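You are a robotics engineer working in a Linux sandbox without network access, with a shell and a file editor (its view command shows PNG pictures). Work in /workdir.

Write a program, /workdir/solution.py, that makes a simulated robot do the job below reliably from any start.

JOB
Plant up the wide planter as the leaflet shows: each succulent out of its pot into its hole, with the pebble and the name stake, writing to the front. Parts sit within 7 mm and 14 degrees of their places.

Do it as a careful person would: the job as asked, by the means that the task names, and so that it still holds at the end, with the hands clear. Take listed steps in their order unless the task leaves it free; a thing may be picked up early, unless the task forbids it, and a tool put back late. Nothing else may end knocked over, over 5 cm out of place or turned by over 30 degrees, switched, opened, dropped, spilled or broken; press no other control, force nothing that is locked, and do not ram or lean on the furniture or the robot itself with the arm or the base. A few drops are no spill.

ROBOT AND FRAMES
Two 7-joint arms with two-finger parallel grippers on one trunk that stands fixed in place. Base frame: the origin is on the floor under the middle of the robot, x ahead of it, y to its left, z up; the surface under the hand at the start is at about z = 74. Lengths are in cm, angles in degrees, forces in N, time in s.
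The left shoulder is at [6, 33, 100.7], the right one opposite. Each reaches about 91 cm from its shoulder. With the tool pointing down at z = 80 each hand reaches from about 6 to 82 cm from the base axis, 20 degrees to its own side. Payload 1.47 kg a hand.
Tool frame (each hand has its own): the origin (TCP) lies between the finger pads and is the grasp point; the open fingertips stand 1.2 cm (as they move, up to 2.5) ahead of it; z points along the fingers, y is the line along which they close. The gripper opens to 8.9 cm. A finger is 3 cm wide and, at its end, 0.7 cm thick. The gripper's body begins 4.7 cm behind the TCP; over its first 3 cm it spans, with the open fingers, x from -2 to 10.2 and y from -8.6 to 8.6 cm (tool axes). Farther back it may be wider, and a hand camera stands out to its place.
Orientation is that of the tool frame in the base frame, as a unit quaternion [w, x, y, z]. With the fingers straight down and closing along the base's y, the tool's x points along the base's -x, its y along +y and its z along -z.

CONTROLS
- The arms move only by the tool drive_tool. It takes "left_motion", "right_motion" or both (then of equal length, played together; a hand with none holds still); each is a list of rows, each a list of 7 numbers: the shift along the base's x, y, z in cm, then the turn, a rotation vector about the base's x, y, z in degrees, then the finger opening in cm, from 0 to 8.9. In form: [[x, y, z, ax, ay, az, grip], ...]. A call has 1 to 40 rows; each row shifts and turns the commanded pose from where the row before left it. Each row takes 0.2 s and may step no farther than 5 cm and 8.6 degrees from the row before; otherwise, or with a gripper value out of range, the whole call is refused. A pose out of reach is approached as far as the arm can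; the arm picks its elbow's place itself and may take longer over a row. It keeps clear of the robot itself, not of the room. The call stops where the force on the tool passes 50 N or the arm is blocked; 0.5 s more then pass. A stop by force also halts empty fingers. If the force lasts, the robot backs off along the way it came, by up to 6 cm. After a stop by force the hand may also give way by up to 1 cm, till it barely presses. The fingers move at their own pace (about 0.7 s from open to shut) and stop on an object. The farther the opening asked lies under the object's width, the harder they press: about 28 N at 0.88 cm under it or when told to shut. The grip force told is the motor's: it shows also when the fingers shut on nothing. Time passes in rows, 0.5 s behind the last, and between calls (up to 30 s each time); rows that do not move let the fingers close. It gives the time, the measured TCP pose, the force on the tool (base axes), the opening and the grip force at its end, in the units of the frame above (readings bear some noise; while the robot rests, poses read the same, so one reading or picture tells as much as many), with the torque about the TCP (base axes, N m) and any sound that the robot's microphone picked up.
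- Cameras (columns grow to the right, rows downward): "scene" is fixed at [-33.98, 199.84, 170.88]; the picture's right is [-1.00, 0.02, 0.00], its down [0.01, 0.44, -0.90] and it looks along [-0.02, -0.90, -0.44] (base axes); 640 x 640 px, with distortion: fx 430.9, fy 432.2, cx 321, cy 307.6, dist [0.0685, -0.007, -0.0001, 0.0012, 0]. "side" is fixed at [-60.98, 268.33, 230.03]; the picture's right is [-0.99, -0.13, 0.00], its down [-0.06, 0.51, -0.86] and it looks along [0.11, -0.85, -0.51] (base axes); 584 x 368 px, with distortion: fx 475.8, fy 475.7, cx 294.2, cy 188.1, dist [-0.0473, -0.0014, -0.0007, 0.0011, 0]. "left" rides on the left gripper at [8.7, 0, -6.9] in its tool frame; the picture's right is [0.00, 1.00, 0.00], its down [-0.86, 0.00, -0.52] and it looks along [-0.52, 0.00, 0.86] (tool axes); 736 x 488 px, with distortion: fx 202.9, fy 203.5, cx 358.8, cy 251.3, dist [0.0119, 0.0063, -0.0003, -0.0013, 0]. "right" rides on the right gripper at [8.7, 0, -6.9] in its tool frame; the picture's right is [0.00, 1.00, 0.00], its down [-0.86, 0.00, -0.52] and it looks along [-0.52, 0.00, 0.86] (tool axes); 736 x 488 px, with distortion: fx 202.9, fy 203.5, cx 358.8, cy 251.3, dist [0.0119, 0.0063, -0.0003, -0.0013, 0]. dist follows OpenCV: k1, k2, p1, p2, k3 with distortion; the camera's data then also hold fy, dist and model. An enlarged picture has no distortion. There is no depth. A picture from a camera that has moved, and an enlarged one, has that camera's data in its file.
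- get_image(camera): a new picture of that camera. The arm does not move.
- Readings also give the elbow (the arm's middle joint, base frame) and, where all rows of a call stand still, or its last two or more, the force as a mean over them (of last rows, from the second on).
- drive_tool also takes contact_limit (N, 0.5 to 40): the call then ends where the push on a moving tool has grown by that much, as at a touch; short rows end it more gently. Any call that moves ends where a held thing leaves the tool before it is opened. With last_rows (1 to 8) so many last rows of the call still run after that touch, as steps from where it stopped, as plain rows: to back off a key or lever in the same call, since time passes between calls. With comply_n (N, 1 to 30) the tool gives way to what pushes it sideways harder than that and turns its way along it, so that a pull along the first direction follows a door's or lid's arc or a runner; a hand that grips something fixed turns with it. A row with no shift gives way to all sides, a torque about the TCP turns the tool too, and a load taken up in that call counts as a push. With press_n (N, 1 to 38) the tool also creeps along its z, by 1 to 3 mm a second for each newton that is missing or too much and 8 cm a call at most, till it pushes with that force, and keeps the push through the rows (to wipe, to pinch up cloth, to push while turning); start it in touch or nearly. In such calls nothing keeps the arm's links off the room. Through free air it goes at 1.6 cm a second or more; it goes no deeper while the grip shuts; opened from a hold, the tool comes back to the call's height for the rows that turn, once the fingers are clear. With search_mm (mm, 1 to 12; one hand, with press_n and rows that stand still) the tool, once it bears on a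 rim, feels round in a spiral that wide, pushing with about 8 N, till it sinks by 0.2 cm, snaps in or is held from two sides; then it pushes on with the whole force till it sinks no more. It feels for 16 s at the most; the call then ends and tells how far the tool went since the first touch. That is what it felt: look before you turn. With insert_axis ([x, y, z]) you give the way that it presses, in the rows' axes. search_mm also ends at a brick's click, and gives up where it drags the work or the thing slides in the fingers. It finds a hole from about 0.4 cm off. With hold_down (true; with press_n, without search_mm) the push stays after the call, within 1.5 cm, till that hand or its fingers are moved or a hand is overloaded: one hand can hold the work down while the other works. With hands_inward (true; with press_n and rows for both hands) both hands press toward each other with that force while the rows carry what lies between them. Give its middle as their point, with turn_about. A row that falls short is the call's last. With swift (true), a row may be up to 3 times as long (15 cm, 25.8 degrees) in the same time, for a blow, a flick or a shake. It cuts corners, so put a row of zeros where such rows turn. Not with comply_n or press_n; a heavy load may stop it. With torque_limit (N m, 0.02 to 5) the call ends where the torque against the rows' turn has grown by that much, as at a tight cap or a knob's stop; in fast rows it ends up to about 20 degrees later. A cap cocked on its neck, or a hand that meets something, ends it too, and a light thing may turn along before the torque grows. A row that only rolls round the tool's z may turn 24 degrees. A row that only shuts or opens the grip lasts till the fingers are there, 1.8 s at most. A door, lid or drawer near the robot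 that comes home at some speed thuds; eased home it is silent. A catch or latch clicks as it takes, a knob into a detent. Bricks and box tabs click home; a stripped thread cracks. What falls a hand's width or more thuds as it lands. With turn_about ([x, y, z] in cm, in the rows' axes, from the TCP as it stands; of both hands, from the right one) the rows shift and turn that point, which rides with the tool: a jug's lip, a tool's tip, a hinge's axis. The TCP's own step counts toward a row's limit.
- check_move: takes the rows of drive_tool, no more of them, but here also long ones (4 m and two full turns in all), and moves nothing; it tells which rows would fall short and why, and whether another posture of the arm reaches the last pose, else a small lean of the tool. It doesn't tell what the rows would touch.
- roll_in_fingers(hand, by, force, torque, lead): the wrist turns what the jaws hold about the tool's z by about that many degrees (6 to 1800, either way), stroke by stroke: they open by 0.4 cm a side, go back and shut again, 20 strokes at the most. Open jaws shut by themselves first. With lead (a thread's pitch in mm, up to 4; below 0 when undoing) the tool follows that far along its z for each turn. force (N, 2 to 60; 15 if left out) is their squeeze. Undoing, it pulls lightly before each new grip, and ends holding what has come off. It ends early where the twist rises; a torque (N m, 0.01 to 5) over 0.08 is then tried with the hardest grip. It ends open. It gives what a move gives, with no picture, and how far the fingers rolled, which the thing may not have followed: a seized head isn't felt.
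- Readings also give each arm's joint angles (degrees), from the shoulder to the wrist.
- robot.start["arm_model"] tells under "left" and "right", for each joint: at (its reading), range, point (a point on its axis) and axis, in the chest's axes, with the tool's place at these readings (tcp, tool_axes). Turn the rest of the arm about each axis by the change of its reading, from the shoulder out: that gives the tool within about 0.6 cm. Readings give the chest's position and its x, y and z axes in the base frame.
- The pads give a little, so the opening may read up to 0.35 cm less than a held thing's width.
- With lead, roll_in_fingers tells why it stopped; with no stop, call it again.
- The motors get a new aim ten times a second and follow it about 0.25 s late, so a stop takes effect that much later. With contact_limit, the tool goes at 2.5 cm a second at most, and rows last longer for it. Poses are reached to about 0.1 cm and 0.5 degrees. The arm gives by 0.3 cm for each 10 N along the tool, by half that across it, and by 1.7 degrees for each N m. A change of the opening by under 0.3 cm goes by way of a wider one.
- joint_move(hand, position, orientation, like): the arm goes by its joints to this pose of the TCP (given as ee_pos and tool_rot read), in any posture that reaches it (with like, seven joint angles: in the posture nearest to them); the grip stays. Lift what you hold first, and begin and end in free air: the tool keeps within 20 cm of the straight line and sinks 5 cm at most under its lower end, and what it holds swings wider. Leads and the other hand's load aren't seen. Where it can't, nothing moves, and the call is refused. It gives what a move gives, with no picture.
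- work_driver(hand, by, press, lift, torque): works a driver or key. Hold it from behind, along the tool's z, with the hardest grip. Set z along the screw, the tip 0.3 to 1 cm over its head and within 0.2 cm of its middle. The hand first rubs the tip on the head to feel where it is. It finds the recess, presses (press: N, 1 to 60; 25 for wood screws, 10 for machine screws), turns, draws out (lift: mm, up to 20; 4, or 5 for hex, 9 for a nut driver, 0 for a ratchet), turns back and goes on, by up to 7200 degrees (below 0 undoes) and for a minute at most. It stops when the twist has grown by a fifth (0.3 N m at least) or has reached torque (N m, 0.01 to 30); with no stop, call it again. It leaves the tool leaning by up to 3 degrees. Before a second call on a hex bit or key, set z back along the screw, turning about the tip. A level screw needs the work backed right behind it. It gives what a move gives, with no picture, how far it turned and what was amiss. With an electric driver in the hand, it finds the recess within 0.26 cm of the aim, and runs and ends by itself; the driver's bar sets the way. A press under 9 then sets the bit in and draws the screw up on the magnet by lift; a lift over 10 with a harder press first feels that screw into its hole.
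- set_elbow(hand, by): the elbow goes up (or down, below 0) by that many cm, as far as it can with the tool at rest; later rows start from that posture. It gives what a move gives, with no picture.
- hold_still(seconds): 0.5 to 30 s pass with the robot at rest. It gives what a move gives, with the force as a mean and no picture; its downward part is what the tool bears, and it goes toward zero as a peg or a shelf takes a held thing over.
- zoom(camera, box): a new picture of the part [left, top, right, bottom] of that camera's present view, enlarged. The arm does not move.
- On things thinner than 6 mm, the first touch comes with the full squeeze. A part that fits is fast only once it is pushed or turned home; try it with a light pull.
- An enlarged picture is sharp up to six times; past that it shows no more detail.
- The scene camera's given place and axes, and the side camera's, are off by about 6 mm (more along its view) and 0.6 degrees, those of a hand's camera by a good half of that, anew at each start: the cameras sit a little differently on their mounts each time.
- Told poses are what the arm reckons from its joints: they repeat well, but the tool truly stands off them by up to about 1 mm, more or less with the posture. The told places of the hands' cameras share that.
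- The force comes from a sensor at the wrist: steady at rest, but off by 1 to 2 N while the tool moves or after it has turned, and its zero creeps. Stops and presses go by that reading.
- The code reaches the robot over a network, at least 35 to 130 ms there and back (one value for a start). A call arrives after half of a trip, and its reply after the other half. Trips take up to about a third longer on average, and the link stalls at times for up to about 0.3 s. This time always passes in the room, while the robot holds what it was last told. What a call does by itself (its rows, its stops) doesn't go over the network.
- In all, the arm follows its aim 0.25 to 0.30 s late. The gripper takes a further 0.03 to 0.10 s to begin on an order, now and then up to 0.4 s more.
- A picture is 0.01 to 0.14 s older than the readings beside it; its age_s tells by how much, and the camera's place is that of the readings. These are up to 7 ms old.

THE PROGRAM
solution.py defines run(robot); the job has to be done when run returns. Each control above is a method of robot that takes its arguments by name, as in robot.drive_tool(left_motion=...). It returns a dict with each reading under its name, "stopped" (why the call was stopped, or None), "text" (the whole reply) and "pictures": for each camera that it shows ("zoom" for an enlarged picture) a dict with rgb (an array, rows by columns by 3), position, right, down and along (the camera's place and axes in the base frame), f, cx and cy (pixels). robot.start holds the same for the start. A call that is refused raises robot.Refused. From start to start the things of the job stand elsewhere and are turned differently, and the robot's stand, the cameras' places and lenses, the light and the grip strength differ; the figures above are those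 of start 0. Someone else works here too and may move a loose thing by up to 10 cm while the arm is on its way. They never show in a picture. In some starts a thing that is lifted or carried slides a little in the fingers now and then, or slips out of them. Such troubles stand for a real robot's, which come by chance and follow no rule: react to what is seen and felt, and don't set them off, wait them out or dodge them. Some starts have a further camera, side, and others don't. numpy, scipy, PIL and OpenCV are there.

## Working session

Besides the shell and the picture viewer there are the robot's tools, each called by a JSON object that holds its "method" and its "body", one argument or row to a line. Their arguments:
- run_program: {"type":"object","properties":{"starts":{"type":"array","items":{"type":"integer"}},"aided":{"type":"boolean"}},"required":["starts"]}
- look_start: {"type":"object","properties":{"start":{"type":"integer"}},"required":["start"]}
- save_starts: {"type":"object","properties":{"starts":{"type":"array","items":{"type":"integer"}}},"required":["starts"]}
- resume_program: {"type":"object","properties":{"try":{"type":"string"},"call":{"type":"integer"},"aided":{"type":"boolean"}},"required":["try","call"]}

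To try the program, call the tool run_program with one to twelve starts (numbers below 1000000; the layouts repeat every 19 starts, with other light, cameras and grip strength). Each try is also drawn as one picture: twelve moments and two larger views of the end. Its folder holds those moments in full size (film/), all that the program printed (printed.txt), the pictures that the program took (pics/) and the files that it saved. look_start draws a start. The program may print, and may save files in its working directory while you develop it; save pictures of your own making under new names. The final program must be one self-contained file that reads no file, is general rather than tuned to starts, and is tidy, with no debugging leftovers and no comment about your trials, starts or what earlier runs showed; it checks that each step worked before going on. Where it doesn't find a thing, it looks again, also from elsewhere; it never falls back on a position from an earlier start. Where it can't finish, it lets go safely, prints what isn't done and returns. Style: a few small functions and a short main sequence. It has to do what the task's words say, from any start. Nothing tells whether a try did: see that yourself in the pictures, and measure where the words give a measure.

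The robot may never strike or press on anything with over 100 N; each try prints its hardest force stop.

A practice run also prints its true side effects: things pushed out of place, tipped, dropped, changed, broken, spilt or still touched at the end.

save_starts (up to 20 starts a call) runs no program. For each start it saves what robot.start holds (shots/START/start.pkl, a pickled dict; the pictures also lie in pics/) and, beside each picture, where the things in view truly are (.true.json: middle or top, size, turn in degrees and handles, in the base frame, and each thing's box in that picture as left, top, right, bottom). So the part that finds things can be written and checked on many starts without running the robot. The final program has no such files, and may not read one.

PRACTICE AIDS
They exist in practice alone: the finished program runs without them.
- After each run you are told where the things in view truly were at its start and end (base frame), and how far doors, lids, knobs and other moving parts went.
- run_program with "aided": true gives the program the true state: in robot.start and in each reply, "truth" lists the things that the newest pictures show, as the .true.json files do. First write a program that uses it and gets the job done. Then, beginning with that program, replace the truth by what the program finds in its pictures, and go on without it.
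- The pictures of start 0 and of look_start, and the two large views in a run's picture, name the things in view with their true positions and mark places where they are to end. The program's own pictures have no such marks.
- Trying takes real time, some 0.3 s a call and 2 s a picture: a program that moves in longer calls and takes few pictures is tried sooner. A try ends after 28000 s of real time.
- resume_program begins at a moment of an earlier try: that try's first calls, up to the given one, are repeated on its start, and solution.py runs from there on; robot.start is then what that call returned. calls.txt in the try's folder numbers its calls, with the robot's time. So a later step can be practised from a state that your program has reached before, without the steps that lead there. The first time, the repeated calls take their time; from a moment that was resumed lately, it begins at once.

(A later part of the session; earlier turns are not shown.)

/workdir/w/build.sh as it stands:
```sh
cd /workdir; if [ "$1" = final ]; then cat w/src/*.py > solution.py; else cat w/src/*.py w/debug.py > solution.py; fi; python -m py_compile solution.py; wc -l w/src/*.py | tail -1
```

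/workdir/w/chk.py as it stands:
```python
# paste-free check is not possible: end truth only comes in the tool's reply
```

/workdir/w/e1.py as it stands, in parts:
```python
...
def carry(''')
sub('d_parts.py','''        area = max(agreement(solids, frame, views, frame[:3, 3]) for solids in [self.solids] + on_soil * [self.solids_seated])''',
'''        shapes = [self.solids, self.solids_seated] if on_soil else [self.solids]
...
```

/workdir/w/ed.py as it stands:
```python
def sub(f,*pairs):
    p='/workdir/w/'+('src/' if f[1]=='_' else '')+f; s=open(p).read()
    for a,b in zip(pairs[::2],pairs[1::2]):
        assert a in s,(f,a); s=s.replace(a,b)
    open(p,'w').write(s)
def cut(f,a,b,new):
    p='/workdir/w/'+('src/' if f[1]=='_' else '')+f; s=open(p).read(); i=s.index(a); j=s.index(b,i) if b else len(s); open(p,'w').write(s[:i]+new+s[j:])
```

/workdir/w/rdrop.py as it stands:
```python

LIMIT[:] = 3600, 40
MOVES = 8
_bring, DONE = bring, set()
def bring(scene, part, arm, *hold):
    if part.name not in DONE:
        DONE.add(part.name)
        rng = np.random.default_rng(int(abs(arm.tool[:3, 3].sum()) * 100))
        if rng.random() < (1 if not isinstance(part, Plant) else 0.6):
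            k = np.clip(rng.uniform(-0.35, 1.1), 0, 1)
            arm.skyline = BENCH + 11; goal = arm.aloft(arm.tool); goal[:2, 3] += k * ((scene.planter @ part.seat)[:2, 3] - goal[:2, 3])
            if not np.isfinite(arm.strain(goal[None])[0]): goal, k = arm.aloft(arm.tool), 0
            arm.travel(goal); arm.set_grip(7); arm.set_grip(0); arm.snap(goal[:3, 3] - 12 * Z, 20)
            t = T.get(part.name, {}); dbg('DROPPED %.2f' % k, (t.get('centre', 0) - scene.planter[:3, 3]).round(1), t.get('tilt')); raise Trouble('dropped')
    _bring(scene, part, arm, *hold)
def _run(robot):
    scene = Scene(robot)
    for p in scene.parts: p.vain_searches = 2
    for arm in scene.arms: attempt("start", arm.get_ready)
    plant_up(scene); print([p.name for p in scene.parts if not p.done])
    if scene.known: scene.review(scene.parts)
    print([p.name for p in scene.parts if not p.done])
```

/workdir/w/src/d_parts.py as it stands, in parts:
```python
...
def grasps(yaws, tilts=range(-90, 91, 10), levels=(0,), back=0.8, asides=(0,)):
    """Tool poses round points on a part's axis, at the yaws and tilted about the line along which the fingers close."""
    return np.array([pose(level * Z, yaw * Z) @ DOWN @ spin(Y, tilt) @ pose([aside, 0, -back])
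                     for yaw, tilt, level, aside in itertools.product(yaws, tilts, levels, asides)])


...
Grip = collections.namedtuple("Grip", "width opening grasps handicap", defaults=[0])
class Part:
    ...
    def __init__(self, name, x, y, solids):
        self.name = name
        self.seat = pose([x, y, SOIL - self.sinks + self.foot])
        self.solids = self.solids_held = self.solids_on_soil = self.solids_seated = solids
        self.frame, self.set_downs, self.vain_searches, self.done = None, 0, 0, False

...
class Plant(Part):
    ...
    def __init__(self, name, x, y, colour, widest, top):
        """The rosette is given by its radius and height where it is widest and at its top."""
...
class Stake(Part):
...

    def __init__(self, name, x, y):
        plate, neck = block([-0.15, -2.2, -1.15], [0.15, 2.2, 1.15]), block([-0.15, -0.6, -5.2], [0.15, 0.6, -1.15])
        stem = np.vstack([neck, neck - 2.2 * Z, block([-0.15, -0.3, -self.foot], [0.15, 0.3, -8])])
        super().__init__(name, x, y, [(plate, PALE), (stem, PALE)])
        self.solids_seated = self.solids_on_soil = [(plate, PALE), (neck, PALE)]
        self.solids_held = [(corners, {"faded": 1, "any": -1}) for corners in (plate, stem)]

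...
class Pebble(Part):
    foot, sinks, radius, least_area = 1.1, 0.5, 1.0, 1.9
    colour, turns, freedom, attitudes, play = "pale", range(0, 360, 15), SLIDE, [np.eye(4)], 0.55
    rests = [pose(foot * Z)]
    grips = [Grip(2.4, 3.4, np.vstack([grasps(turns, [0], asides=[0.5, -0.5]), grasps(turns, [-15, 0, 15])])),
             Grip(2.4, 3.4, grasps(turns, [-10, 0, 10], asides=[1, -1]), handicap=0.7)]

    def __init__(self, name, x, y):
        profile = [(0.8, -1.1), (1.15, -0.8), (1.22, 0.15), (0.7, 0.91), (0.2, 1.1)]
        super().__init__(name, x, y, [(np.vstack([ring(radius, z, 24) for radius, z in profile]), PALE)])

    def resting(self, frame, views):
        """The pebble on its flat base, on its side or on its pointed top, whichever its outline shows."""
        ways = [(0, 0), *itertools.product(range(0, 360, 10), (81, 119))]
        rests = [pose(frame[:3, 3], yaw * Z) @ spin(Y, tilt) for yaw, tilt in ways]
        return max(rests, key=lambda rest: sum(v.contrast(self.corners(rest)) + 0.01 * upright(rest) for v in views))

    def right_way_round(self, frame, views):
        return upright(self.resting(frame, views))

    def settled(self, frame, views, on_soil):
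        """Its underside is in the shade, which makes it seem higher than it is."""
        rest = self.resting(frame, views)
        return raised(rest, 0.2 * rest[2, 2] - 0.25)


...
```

{"method": "run_program", "body": {
  "starts": [268,269,270,271,272,273,274,275]
}}

```text
start 268: the program ran to its end; ended at 697 s after 387 calls; force stops 0; side effects: none; picture: runs/062_start268/film.png
truly, at the start (base frame, cm): white ghost plant middle [64.0, 35.7, 79.4], turned -90.0 degrees; coppertone sedum middle [73.1, 32.9, 78.2], turned 146.0 degrees; purple aeonium middle [54.5, 46.6, 76.3], turned 98.0 degrees; dwarf aloe middle [47.9, 32.4, 78.6], turned -160.0 degrees; pink echeveria middle [48.2, -36.8, 78.2], turned -105.0 degrees; blue chalk senecio middle [47.8, -28.0, 78.5], turned 93.0 degrees; golden sedum middle [66.2, -36.1, 79.1], turned 41.0 degrees; name stake middle [55.2, -34.5, 79.7], turned -90.0 degrees; river pebble middle [55.0, -28.0, 76.0], turned -90.0 degrees; golden sedum nursery pot middle [55.0, -19.5, 77.8], turned -90.0 degrees; three-pot board middle [59.5, -26.5, 75.7], turned -90.0 degrees; pink echeveria nursery pot middle [64.0, -19.5, 77.8], turned -90.0 degrees; blue chalk senecio nursery pot middle [64.0, -28.5, 77.8], turned -90.0 degrees; dwarf aloe nursery pot middle [55.0, 26.5, 77.8], turned -90.0 degrees; wide planter middle [59.5, 3.5, 77.9], turned -90.0 degrees; purple aeonium nursery pot middle [55.0, 35.5, 77.8], turned -90.0 degrees
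truly, at the end (base frame, cm): white ghost plant middle [59.5, -3.7, 80.4], turned 1.0 degrees; coppertone sedum middle [52.6, 0.1, 80.4], turned 90.0 degrees; purple aeonium middle [65.8, 0.0, 80.4], turned 3.0 degrees; dwarf aloe middle [59.5, 3.7, 80.8], turned 180.0 degrees; pink echeveria middle [52.7, 7.0, 80.4], turned 0.0 degrees; blue chalk senecio middle [66.1, 7.3, 80.7], turned 88.0 degrees; golden sedum middle [59.3, 10.8, 80.4], turned 1.0 degrees; name stake middle [70.0, 3.6, 82.4], turned -90.0 degrees; river pebble middle [48.9, 3.6, 81.2], turned -90.0 degrees; purple aeonium nursery pot middle [55.0, 35.5, 77.8], turned -90.0 degrees; dwarf aloe nursery pot middle [55.0, 26.5, 77.8], turned -90.0 degrees; golden sedum nursery pot middle [55.0, -19.5, 77.8], turned -90.0 degrees; four-pot board middle [59.5, 31.0, 75.1], turned -90.0 degrees; white ghost plant nursery pot middle [64.1, 35.5, 77.8], turned -91.0 degrees; three-pot board middle [59.5, -26.5, 75.7], turned -90.0 degrees; blue chalk senecio nursery pot middle [64.0, -28.5, 77.8], turned -90.0 degrees
All parts are in place.

start 269: the program ran to its end; ended at 754 s after 404 calls; force stops 0; side effects: none; picture: runs/062_start269/film.png
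truly, at the start (base frame, cm): white ghost plant middle [64.4, 41.4, 79.4], turned -94.0 degrees; coppertone sedum middle [70.8, 27.7, 78.2], turned 47.0 degrees; purple aeonium middle [45.1, 38.7, 78.2], turned -23.0 degrees; dwarf aloe middle [54.9, 32.9, 79.8], turned -94.0 degrees; pink echeveria middle [45.6, -26.5, 78.2], turned -127.0 degrees; blue chalk senecio middle [60.9, -36.3, 78.5], turned 134.0 degrees; golden sedum middle [50.0, -35.4, 78.2], turned -144.0 degrees; name stake middle [55.9, -30.2, 79.7], turned -89.0 degrees; river pebble middle [55.5, -23.7, 76.0], turned -89.0 degrees; wide planter middle [59.5, 8.5, 77.9], turned -90.0 degrees; dwarf aloe nursery pot middle [54.9, 32.8, 77.8], turned -94.0 degrees; coppertone sedum nursery pot middle [63.9, 32.2, 77.8], turned -94.0 degrees; purple aeonium nursery pot middle [55.5, 41.8, 77.8], turned -94.0 degrees; four-pot board middle [59.7, 37.0, 75.1], turned -94.0 degrees; golden sedum nursery pot middle [55.3, -15.2, 77.8], turned -89.0 degrees; white ghost plant nursery pot middle [64.5, 41.2, 77.8], turned -94.0 degrees
truly, at the end (base frame, cm): white ghost plant middle [59.2, 1.5, 80.4], turned -90.0 degrees; coppertone sedum middle [52.8, 5.0, 80.4], turned -1.0 degrees; purple aeonium middle [65.8, 4.8, 80.4], turned 0.0 degrees; dwarf aloe middle [59.6, 8.5, 80.8], turned -1.0 degrees; pink echeveria middle [53.0, 12.2, 80.4], turned -91.0 degrees; blue chalk senecio middle [65.9, 12.2, 80.7], turned -92.0 degrees; golden sedum middle [59.5, 15.9, 80.4], turned -85.0 degrees; name stake middle [69.9, 8.5, 82.4], turned -90.0 degrees; river pebble middle [48.8, 8.4, 81.2], turned 174.0 degrees; purple aeonium nursery pot middle [55.5, 41.8, 77.8], turned -94.0 degrees; dwarf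 aloe nursery pot middle [54.9, 32.8, 77.8], turned -94.0 degrees; four-pot board middle [59.7, 37.0, 75.1], turned -94.0 degrees; white ghost plant nursery pot middle [64.4, 41.3, 77.8], turned -94.0 degrees; coppertone sedum nursery pot middle [63.9, 32.2, 77.8], turned -94.0 degrees; golden sedum nursery pot middle [55.3, -15.2, 77.8], turned -89.0 degrees; three-pot board middle [59.9, -22.1, 75.7], turned -89.0 degrees
purple aeonium: it left the fingers
All parts are in place.

start 270: the program ran to its end; ended at 688 s after 374 calls; force stops 0; side effects: none; picture: runs/062_start270/film.png
truly, at the start (base frame, cm): white ghost plant middle [69.0, 30.7, 79.4], turned -90.0 degrees; coppertone sedum middle [57.5, 39.5, 78.2], turned -40.0 degrees; purple aeonium middle [51.2, 25.5, 78.2], turned -8.0 degrees; dwarf aloe middle [75.6, 21.3, 78.6], turned 80.0 degrees; pink echeveria middle [69.2, -24.3, 79.4], turned -90.0 degrees; blue chalk senecio middle [52.9, -28.6, 78.5], turned 20.0 degrees; golden sedum middle [78.2, -30.6, 78.2], turned 89.0 degrees; name stake middle [60.2, -39.5, 79.7], turned -90.0 degrees; river pebble middle [60.0, -33.0, 76.0], turned -90.0 degrees; dwarf aloe nursery pot middle [60.0, 21.5, 77.8], turned -90.0 degrees; golden sedum nursery pot middle [60.0, -24.5, 77.8], turned -90.0 degrees; purple aeonium nursery pot middle [60.0, 30.5, 77.8], turned -90.0 degrees; coppertone sedum nursery pot middle [69.0, 21.5, 77.8], turned -90.0 degrees; four-pot board middle [64.5, 26.0, 75.1], turned -90.0 degrees; wide planter middle [64.5, -1.5, 77.9], turned -90.0 degrees; white ghost plant nursery pot middle [69.0, 30.5, 77.8], turned -90.0 degrees
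truly, at the end (base frame, cm): white ghost plant middle [64.6, -9.0, 80.4], turned -179.0 degrees; coppertone sedum middle [57.8, -5.1, 80.4], turned 0.0 degrees; purple aeonium middle [70.7, -4.8, 80.4], turned 1.0 degrees; dwarf aloe middle [64.4, -1.7, 80.8], turned 89.0 degrees; pink echeveria middle [57.5, 2.1, 80.4], turned 0.0 degrees; blue chalk senecio middle [71.3, 2.2, 80.7], turned -1.0 degrees; golden sedum middle [64.5, 5.6, 80.4], turned 88.0 degrees; name stake middle [75.4, -1.5, 82.4], turned -90.0 degrees; river pebble middle [53.8, -1.5, 81.2], turned -151.0 degrees; purple aeonium nursery pot middle [60.0, 30.5, 77.8], turned -90.0 degrees; golden sedum nursery pot middle [60.0, -24.5, 77.8], turned -90.0 degrees; dwarf aloe nursery pot middle [60.0, 21.5, 77.8], turned -90.0 degrees; three-pot board middle [64.5, -31.5, 75.7], turned -90.0 degrees
All parts are in place.

start 271: the program ran to its end; ended at 723 s after 382 calls; force stops 0; side effects: none; picture: runs/062_start271/film.png
truly, at the start (base frame, cm): white ghost plant middle [63.8, 41.4, 79.4], turned -88.0 degrees; coppertone sedum middle [45.2, 35.2, 78.2], turned -56.0 degrees; purple aeonium middle [71.3, 40.3, 78.2], turned 112.0 degrees; dwarf aloe middle [49.9, 22.5, 76.2], turned -107.0 degrees; pink echeveria middle [44.5, -36.7, 76.2], turned 30.0 degrees; blue chalk senecio middle [61.3, -37.0, 78.5], turned -104.0 degrees; golden sedum middle [55.6, -7.5, 78.6], turned 98.0 degrees; name stake middle [55.2, -29.5, 79.7], turned -90.0 degrees; river pebble middle [55.9, -24.4, 76.0], turned 167.0 degrees; golden sedum nursery pot middle [55.0, -14.5, 77.8], turned -90.0 degrees; dwarf aloe nursery pot middle [55.3, 31.9, 77.8], turned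 -88.0 degrees; wide planter middle [59.5, 8.5, 77.9], turned -90.0 degrees; three-pot board middle [59.5, -21.5, 75.7], turned -90.0 degrees; pink echeveria nursery pot middle [64.0, -14.5, 77.8], turned -90.0 degrees; blue chalk senecio nursery pot middle [64.0, -23.5, 77.8], turned -90.0 degrees; coppertone sedum nursery pot middle [64.2, 32.2, 77.8], turned -88.0 degrees
truly, at the end (base frame, cm): white ghost plant middle [59.2, 1.3, 80.4], turned 1.0 degrees; coppertone sedum middle [52.6, 5.1, 80.4], turned 1.0 degrees; purple aeonium middle [65.9, 4.5, 80.4], turned 89.0 degrees; dwarf aloe middle [59.5, 8.7, 80.8], turned -1.0 degrees; pink echeveria middle [53.3, 11.8, 80.4], turned -180.0 degrees; blue chalk senecio middle [66.1, 12.0, 80.7], turned -4.0 degrees; golden sedum middle [59.4, 15.9, 80.4], turned -88.0 degrees; name stake middle [70.2, 8.4, 82.4], turned -89.0 degrees; river pebble middle [48.8, 8.5, 81.2], turned 78.0 degrees; purple aeonium nursery pot middle [54.9, 40.9, 77.8], turned -88.0 degrees; dwarf aloe nursery pot middle [55.3, 31.9, 77.8], turned -88.0 degrees; four-pot board middle [59.6, 36.5, 75.1], turned -88.0 degrees; white ghost plant nursery pot middle [63.9, 41.2, 77.8], turned -88.0 degrees; coppertone sedum nursery pot middle [64.2, 32.2, 77.8], turned -88.0 degrees; golden sedum nursery pot middle [55.0, -14.6, 77.8], turned -90.0 degrees; three-pot board middle [59.5, -21.6, 75.7], turned -90.0 degrees
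All parts are in place.

start 272: the program ran to its end; ended at 856 s after 449 calls; force stops 0; side effects: none; picture: runs/062_start272/film.png
truly, at the start (base frame, cm): white ghost plant middle [72.6, 40.7, 79.4], turned -88.0 degrees; coppertone sedum middle [73.2, 31.6, 79.4], turned -88.0 degrees; purple aeonium middle [51.8, 42.9, 76.2], turned -2.0 degrees; dwarf aloe middle [82.5, 35.6, 78.6], turned 179.0 degrees; pink echeveria middle [55.7, -14.8, 78.2], turned -67.0 degrees; blue chalk senecio middle [57.3, -31.4, 78.5], turned 113.0 degrees; golden sedum middle [63.3, -38.4, 78.2], turned 84.0 degrees; name stake middle [66.4, -30.2, 79.7], turned -89.0 degrees; river pebble middle [66.1, -23.7, 76.0], turned -89.0 degrees; golden sedum nursery pot middle [66.0, -15.2, 77.8], turned -89.0 degrees
truly, at the end (base frame, cm): white ghost plant middle [69.4, 1.2, 80.4], turned -89.0 degrees; coppertone sedum middle [63.2, 4.9, 80.4], turned -90.0 degrees; purple aeonium middle [76.4, 4.9, 80.4], turned 176.0 degrees; dwarf aloe middle [69.3, 8.4, 80.8], turned 90.0 degrees; pink echeveria middle [63.3, 12.0, 80.4], turned 179.0 degrees; blue chalk senecio middle [76.4, 12.3, 80.7], turned 88.0 degrees; golden sedum middle [69.5, 15.7, 80.4], turned 178.0 degrees; name stake middle [80.3, 8.6, 82.4], turned -89.0 degrees; river pebble middle [58.9, 8.4, 81.2], turned -152.0 degrees; purple aeonium nursery pot middle [63.6, 40.2, 77.8], turned -88.0 degrees; dwarf aloe nursery pot middle [64.0, 31.2, 77.8], turned -88.0 degrees
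golden sedum: the fingers did not get hold of it
river pebble: the right hand was stopped on its way up
All parts are in place.

start 273: the program ran to its end; ended at 754 s after 384 calls; force stops 0; side effects: none; picture: runs/062_start273/film.png
truly, at the start (base frame, cm): white ghost plant middle [64.0, 35.7, 79.4], turned -90.0 degrees; coppertone sedum middle [73.9, 29.9, 78.2], turned -120.0 degrees; purple aeonium middle [46.8, 30.7, 78.2], turned 54.0 degrees; dwarf aloe middle [52.9, 19.2, 78.9], turned -12.0 degrees; pink echeveria middle [47.6, -21.8, 78.2], turned -85.0 degrees; blue chalk senecio middle [46.0, -31.8, 78.5], turned 48.0 degrees; golden sedum middle [71.6, -30.9, 78.2], turned -37.0 degrees; name stake middle [55.2, -34.5, 79.7], turned -90.0 degrees; river pebble middle [55.0, -28.0, 76.0], turned -90.0 degrees; dwarf aloe nursery pot middle [55.0, 26.5, 77.8], turned -90.0 degrees; golden sedum nursery pot middle [55.0, -19.5, 77.8], turned -90.0 degrees; purple aeonium nursery pot middle [55.0, 35.5, 77.8], turned -90.0 degrees; coppertone sedum nursery pot middle [64.0, 26.5, 77.8], turned -90.0 degrees; wide planter middle [59.5, 3.5, 77.9], turned -90.0 degrees; four-pot board middle [59.5, 31.0, 75.1], turned -90.0 degrees; pink echeveria nursery pot middle [64.0, -19.5, 77.8], turned -90.0 degrees
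truly, at the end (base frame, cm): white ghost plant middle [59.4, -3.7, 80.4], turned -89.0 degrees; coppertone sedum middle [53.1, -0.2, 80.4], turned -90.0 degrees; purple aeonium middle [65.9, -0.4, 80.4], turned 90.0 degrees; dwarf aloe middle [59.3, 3.5, 80.8], turned -3.0 degrees; pink echeveria middle [53.2, 7.3, 80.4], turned -94.0 degrees; blue chalk senecio middle [66.1, 7.2, 80.7], turned -180.0 degrees; golden sedum middle [59.4, 10.8, 80.4], turned 4.0 degrees; name stake middle [70.4, 3.6, 82.4], turned -89.0 degrees; river pebble middle [49.0, 3.6, 81.2], turned -90.0 degrees; purple aeonium nursery pot middle [55.0, 35.5, 77.8], turned -90.0 degrees; dwarf aloe nursery pot middle [55.0, 26.5, 77.8], turned -90.0 degrees; golden sedum nursery pot middle [55.0, -19.5, 77.8], turned -90.0 degrees; four-pot board middle [59.5, 31.0, 75.1], turned -90.0 degrees; white ghost plant nursery pot middle [64.0, 35.5, 77.8], turned -90.0 degrees; three-pot board middle [59.5, -26.5, 75.7], turned -90.0 degrees; blue chalk senecio nursery pot middle [64.0, -28.5, 77.8], turned -90.0 degrees
All parts are in place.

start 274: the program ran to its end; ended at 741 s after 388 calls; force stops 0; side effects: none; picture: runs/062_start274/film.png
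truly, at the start (base frame, cm): white ghost plant middle [69.9, 26.7, 79.4], turned -95.0 degrees; coppertone sedum middle [71.6, 10.4, 78.2], turned -100.0 degrees; purple aeonium middle [54.3, 33.2, 78.2], turned -82.0 degrees; dwarf aloe middle [46.5, 13.4, 76.1], turned -70.0 degrees; pink echeveria middle [77.4, -42.6, 78.2], turned 82.0 degrees; blue chalk senecio middle [69.3, -54.1, 76.2], turned -161.0 degrees; golden sedum middle [48.3, -32.0, 76.2], turned 74.0 degrees; name stake middle [60.2, -44.5, 79.7], turned -90.0 degrees; river pebble middle [60.0, -38.0, 76.0], turned -90.0 degrees; golden sedum nursery pot middle [60.0, -29.5, 77.8], turned -90.0 degrees; dwarf aloe nursery pot middle [60.2, 18.3, 77.8], turned -95.0 degrees; wide planter middle [64.5, -6.5, 77.9], turned -90.0 degrees; pink echeveria nursery pot middle [69.0, -29.5, 77.8], turned -90.0 degrees; purple aeonium nursery pot middle [60.9, 27.3, 77.8], turned -95.0 degrees; three-pot board middle [64.5, -36.5, 75.7], turned -90.0 degrees; blue chalk senecio nursery pot middle [69.0, -38.5, 77.8], turned -90.0 degrees
truly, at the end (base frame, cm): white ghost plant middle [64.6, -14.0, 80.4], turned 180.0 degrees; coppertone sedum middle [57.9, -10.3, 80.4], turned -178.0 degrees; purple aeonium middle [71.5, -10.1, 80.4], turned -179.0 degrees; dwarf aloe middle [64.4, -6.6, 80.8], turned 93.0 degrees; pink echeveria middle [57.7, -2.9, 80.4], turned 89.0 degrees; blue chalk senecio middle [71.0, -2.8, 80.7], turned -89.0 degrees; golden sedum middle [64.4, 1.0, 80.4], turned -94.0 degrees; name stake middle [75.3, -6.4, 82.4], turned -89.0 degrees; river pebble middle [53.9, -6.4, 81.2], turned 180.0 degrees; golden sedum nursery pot middle [60.0, -29.5, 77.8], turned -90.0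 degrees; purple aeonium nursery pot middle [60.9, 27.3, 77.8], turned -95.0 degrees; three-pot board middle [64.5, -36.5, 75.7], turned -90.0 degrees; dwarf aloe nursery pot middle [60.2, 18.3, 77.8], turned -95.0 degrees
All parts are in place.

start 275: the program ran to its end; ended at 824 s after 459 calls; force stops 0; side effects: none; picture: runs/062_start275/film.png
truly, at the start (base frame, cm): white ghost plant middle [74.0, 20.7, 79.4], turned -90.0 degrees; coppertone sedum middle [82.3, 22.8, 78.2], turned 51.0 degrees; purple aeonium middle [56.6, 20.1, 78.2], turned -156.0 degrees; dwarf aloe middle [62.1, 28.1, 78.6], turned 42.0 degrees; pink echeveria middle [53.0, -44.4, 76.3], turned 85.0 degrees; blue chalk senecio middle [67.8, -59.0, 78.5], turned -83.0 degrees; golden sedum middle [54.7, -51.4, 76.1], turned -7.0 degrees; name stake middle [65.2, -49.5, 79.7], turned -90.0 degrees; river pebble middle [65.0, -43.0, 76.0], turned -90.0 degrees; dwarf aloe nursery pot middle [65.0, 11.5, 77.8], turned -90.0 degrees; purple aeonium nursery pot middle [65.0, 20.5, 77.8], turned -90.0 degrees
truly, at the end (base frame, cm): white ghost plant middle [69.2, -18.7, 80.4], turned 2.0 degrees; coppertone sedum middle [62.6, -15.1, 80.4], turned 91.0 degrees; purple aeonium middle [76.2, -15.1, 80.4], turned 180.0 degrees; dwarf aloe middle [69.6, -11.6, 80.8], turned 90.0 degrees; pink echeveria middle [62.9, -7.9, 80.4], turned -92.0 degrees; blue chalk senecio middle [76.2, -7.8, 80.7], turned -1.0 degrees; golden sedum middle [69.6, -4.0, 80.4], turned -179.0 degrees; name stake middle [80.3, -11.4, 82.4], turned -90.0 degrees; river pebble middle [58.9, -11.4, 81.2], turned -2.0 degrees; golden sedum nursery pot middle [65.0, -34.5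, 77.8], turned -90.0 degrees
pink echeveria: the right hand was stopped on its way up
All parts are in place.
```

```bash
cd /workdir; grep -h "weight" runs/062_*/dbg.txt | awk '{print $4=="low"?"L":"H", $3}' | sort | uniq -c | awk '{printf "%s %s x%s; ",$2,$3,$1}'; echo; for s in 272 275; do grep -B9 -A10 "on its way up" runs/062_start$s/dbg.txt | cut -c1-210; echo; done
```

```text
H -0.1 x1; H -0.3 x1; H -0.4 x1; H 0.0 x2; H 0.1 x1; H 0.2 x5; H 0.3 x3; H 0.4 x8; H 0.5 x3; H 0.6 x4; H 0.7 x5; H 0.8 x5; H 0.9 x6; H 1.0 x5; H 1.1 x3; H 1.2 x2; H 1.3 x2; H 1.4 x1; H 1.5 x2; H 1.6 x1; L -0.3 x1; L -4.1 x1; L 0.1 x1; L 0.4 x3; L 0.5 x4; L 0.6 x2; L 0.7 x2; L 0.8 x1; L 0.9 x2; L 1.0 x1; L 1.1 x1; L 1.2 x1; 
78   insert True [0.01 0.06 0.25] 0
80   writing 0.0341
80   seated name s True [0.03 0.16 0.  ] [0.97 0.81] None
  like 0.0  like 0.0  like 0.0  like 0.084 RIVER  not at [36.   2.5 84. ] 1.8
  like 1.6  like 1.6  like 1.688 RIVER  [ 66.13 -23.78  76.39] tilt 0 1.8
88   grasp right 2.4 [ 66.1 -24.   78.4  15.   -0.    0.  270. ] [0.29]
  cover 0.88 89   gripped 2.03
89   weight -4.1 low
89     stop drive_tool None [65.96, -23.97, 80.57] ): the held thing left the tool 
89 PRINT river pebble: the right hand was stopped on its way up
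  like 1.6  like 1.6  like 1.693 RIVER  [ 66.18 -23.46  76.34] tilt 0 1.8
93   grasp right 2.4 [ 66.1 -23.6  78.4  13.   -7.5   0.  240. ] [0.18]
  cover 0.90 94   gripped 2.4
94   weight 0.5 low
94   goal [ 58.6   8.5  83.2   0.1 -15.1   0.  180.2] [1.4]
95   rim 0.95
95     stop drive_tool 3 [58.62, 8.53, 83.59] ): touch 
95   insert True [-0.01  0.04  0.35] 0
97   seated river  True [ 0.1  -0.03  0.44] [0.76] None
  like 3.8  like 3.8  like 3.6101 COPPER [72.88 31.46 81.88] tilt 0 1.05

85   rim 0.84
85     stop drive_tool 3 [62.52, -15.01, 83.98] ): touch 
85   insert True [-0.03 -0.01  0.02] 0
87   seated copper True [-0.08  0.25  0.21] [0.74] None
  like 10.4  like 10.4  like 10.391 PINK E [ 50.62 -43.81  76.87] tilt 81 1.8
91   grasp right 4.6 [ 50.  -43.8  77.7  -4.4 -50.5   0.  173.8] [3.11]
  cover 0.72 92   gripped 4.93
92   weight 1.0 low
92     stop drive_tool None [50.04, -43.84, 87.16] ): the held thing left the tool 
92 PRINT pink echeveria: the right hand was stopped on its way up
  like 10.5  like 10.5  like 10.096 PINK E [ 49.79 -44.31  77.21] tilt 77 1.8
96   grasp right 4.6 [ 49.2 -44.4  78.1   3.8 -47.3   0.  185.9] [2.71]
  cover 0.70 97   gripped 4.96
97   weight 0.5 low
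97   goal [ 62.   -7.7  83.8   0.1 -30.    0.  360.2] [3.16]
97 REFUSED joint_move it found no way there; nothing moved
98   rim 0.76
98     stop drive_tool 3 [61.88, -7.68, 84.05] d): touch 
98   insert True [-0.12  0.06  0.25] 0
100   seated pink e True [-0.06 -0.17  0.31] [0.9] None
```

```bash
cd /workdir/w && python - <<'E'
from ed import *
cut('d_parts.py', "    grips = [Grip(2.4, 3.4,", "\n    def __init__(self, name, x, y):\n        profile", """    grips = [Grip(2.4, 3.4, grasps(turns, [0], asides=[0.5, -0.5, 0])),
             Grip(2.4, 3.4, grasps(turns, [-12, 0, 12], asides=[0, 1, -1]), handicap=0.7)]
""")
E
rm chk.py; grep -h "left the tool" ../runs/0{32,33,34,35,42,44,49,50,53,58,62}_*/dbg.txt | sed 's/.*stop //; s/\].*/]/' | tr '\n' ';'; grep -h "PRINT" ../runs/0{42,44,49,50,53,58,62}_*/dbg.txt | sed 's/.*PRINT //; s/^[a-z ]*: //' | sort | uniq -c; sh build.sh; cat rdrop.py >> ../solution.py
```

```text
drive_tool None [51.66, -51.07, 87.54];joint_move None [62.42, -10.43, 97.99];drive_tool 6 [37.55, 7.48, 96.36];drive_tool None [55.24, -6.48, 96.29];drive_tool None [42.2, -38.13, 88.43];drive_tool None [56.36, -30.93, 94.08];drive_tool None [46.0, 7.52, 96.31];drive_tool None [69.79, 39.66, 89.65];drive_tool None [50.65, 21.04, 96.21];drive_tool None [68.82, 35.41, 92.99];drive_tool None [52.99, -16.68, 92.26];drive_tool None [41.05, 7.46, 96.19];drive_tool None [40.53, 17.23, 91.89];drive_tool None [45.07, -7.43, 91.92];drive_tool 6 [45.95, 0.47, 93.45];drive_tool None [42.34, -38.25, 88.82];drive_tool None [63.32, -46.42, 92.78];drive_tool None [60.82, -41.89, 89.9];drive_tool None [41.72, -31.76, 91.27];drive_tool None [50.07, 32.09, 92.46];drive_tool None [50.55, -31.57, 92.26];drive_tool None [45.39, 38.71, 90.64];drive_tool None [65.96, -23.97, 80.57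];drive_tool None [50.04, -43.84, 87.16];     41 All parts are in place.
      1 Not done: golden sedum
      1 it does not go in
      4 it has moved
      3 it is nowhere to be seen
      8 it is out of reach
     10 it left the fingers
      1 it sits too askew in the fingers
     13 the fingers did not get hold of it
      8 the fingers met something
      8 the left hand was stopped on its way
      4 the left hand was stopped on its way up
      1 the planter has moved
      1 the right hand was stopped on its way
      6 the right hand was stopped on its way up
 1311 total
```

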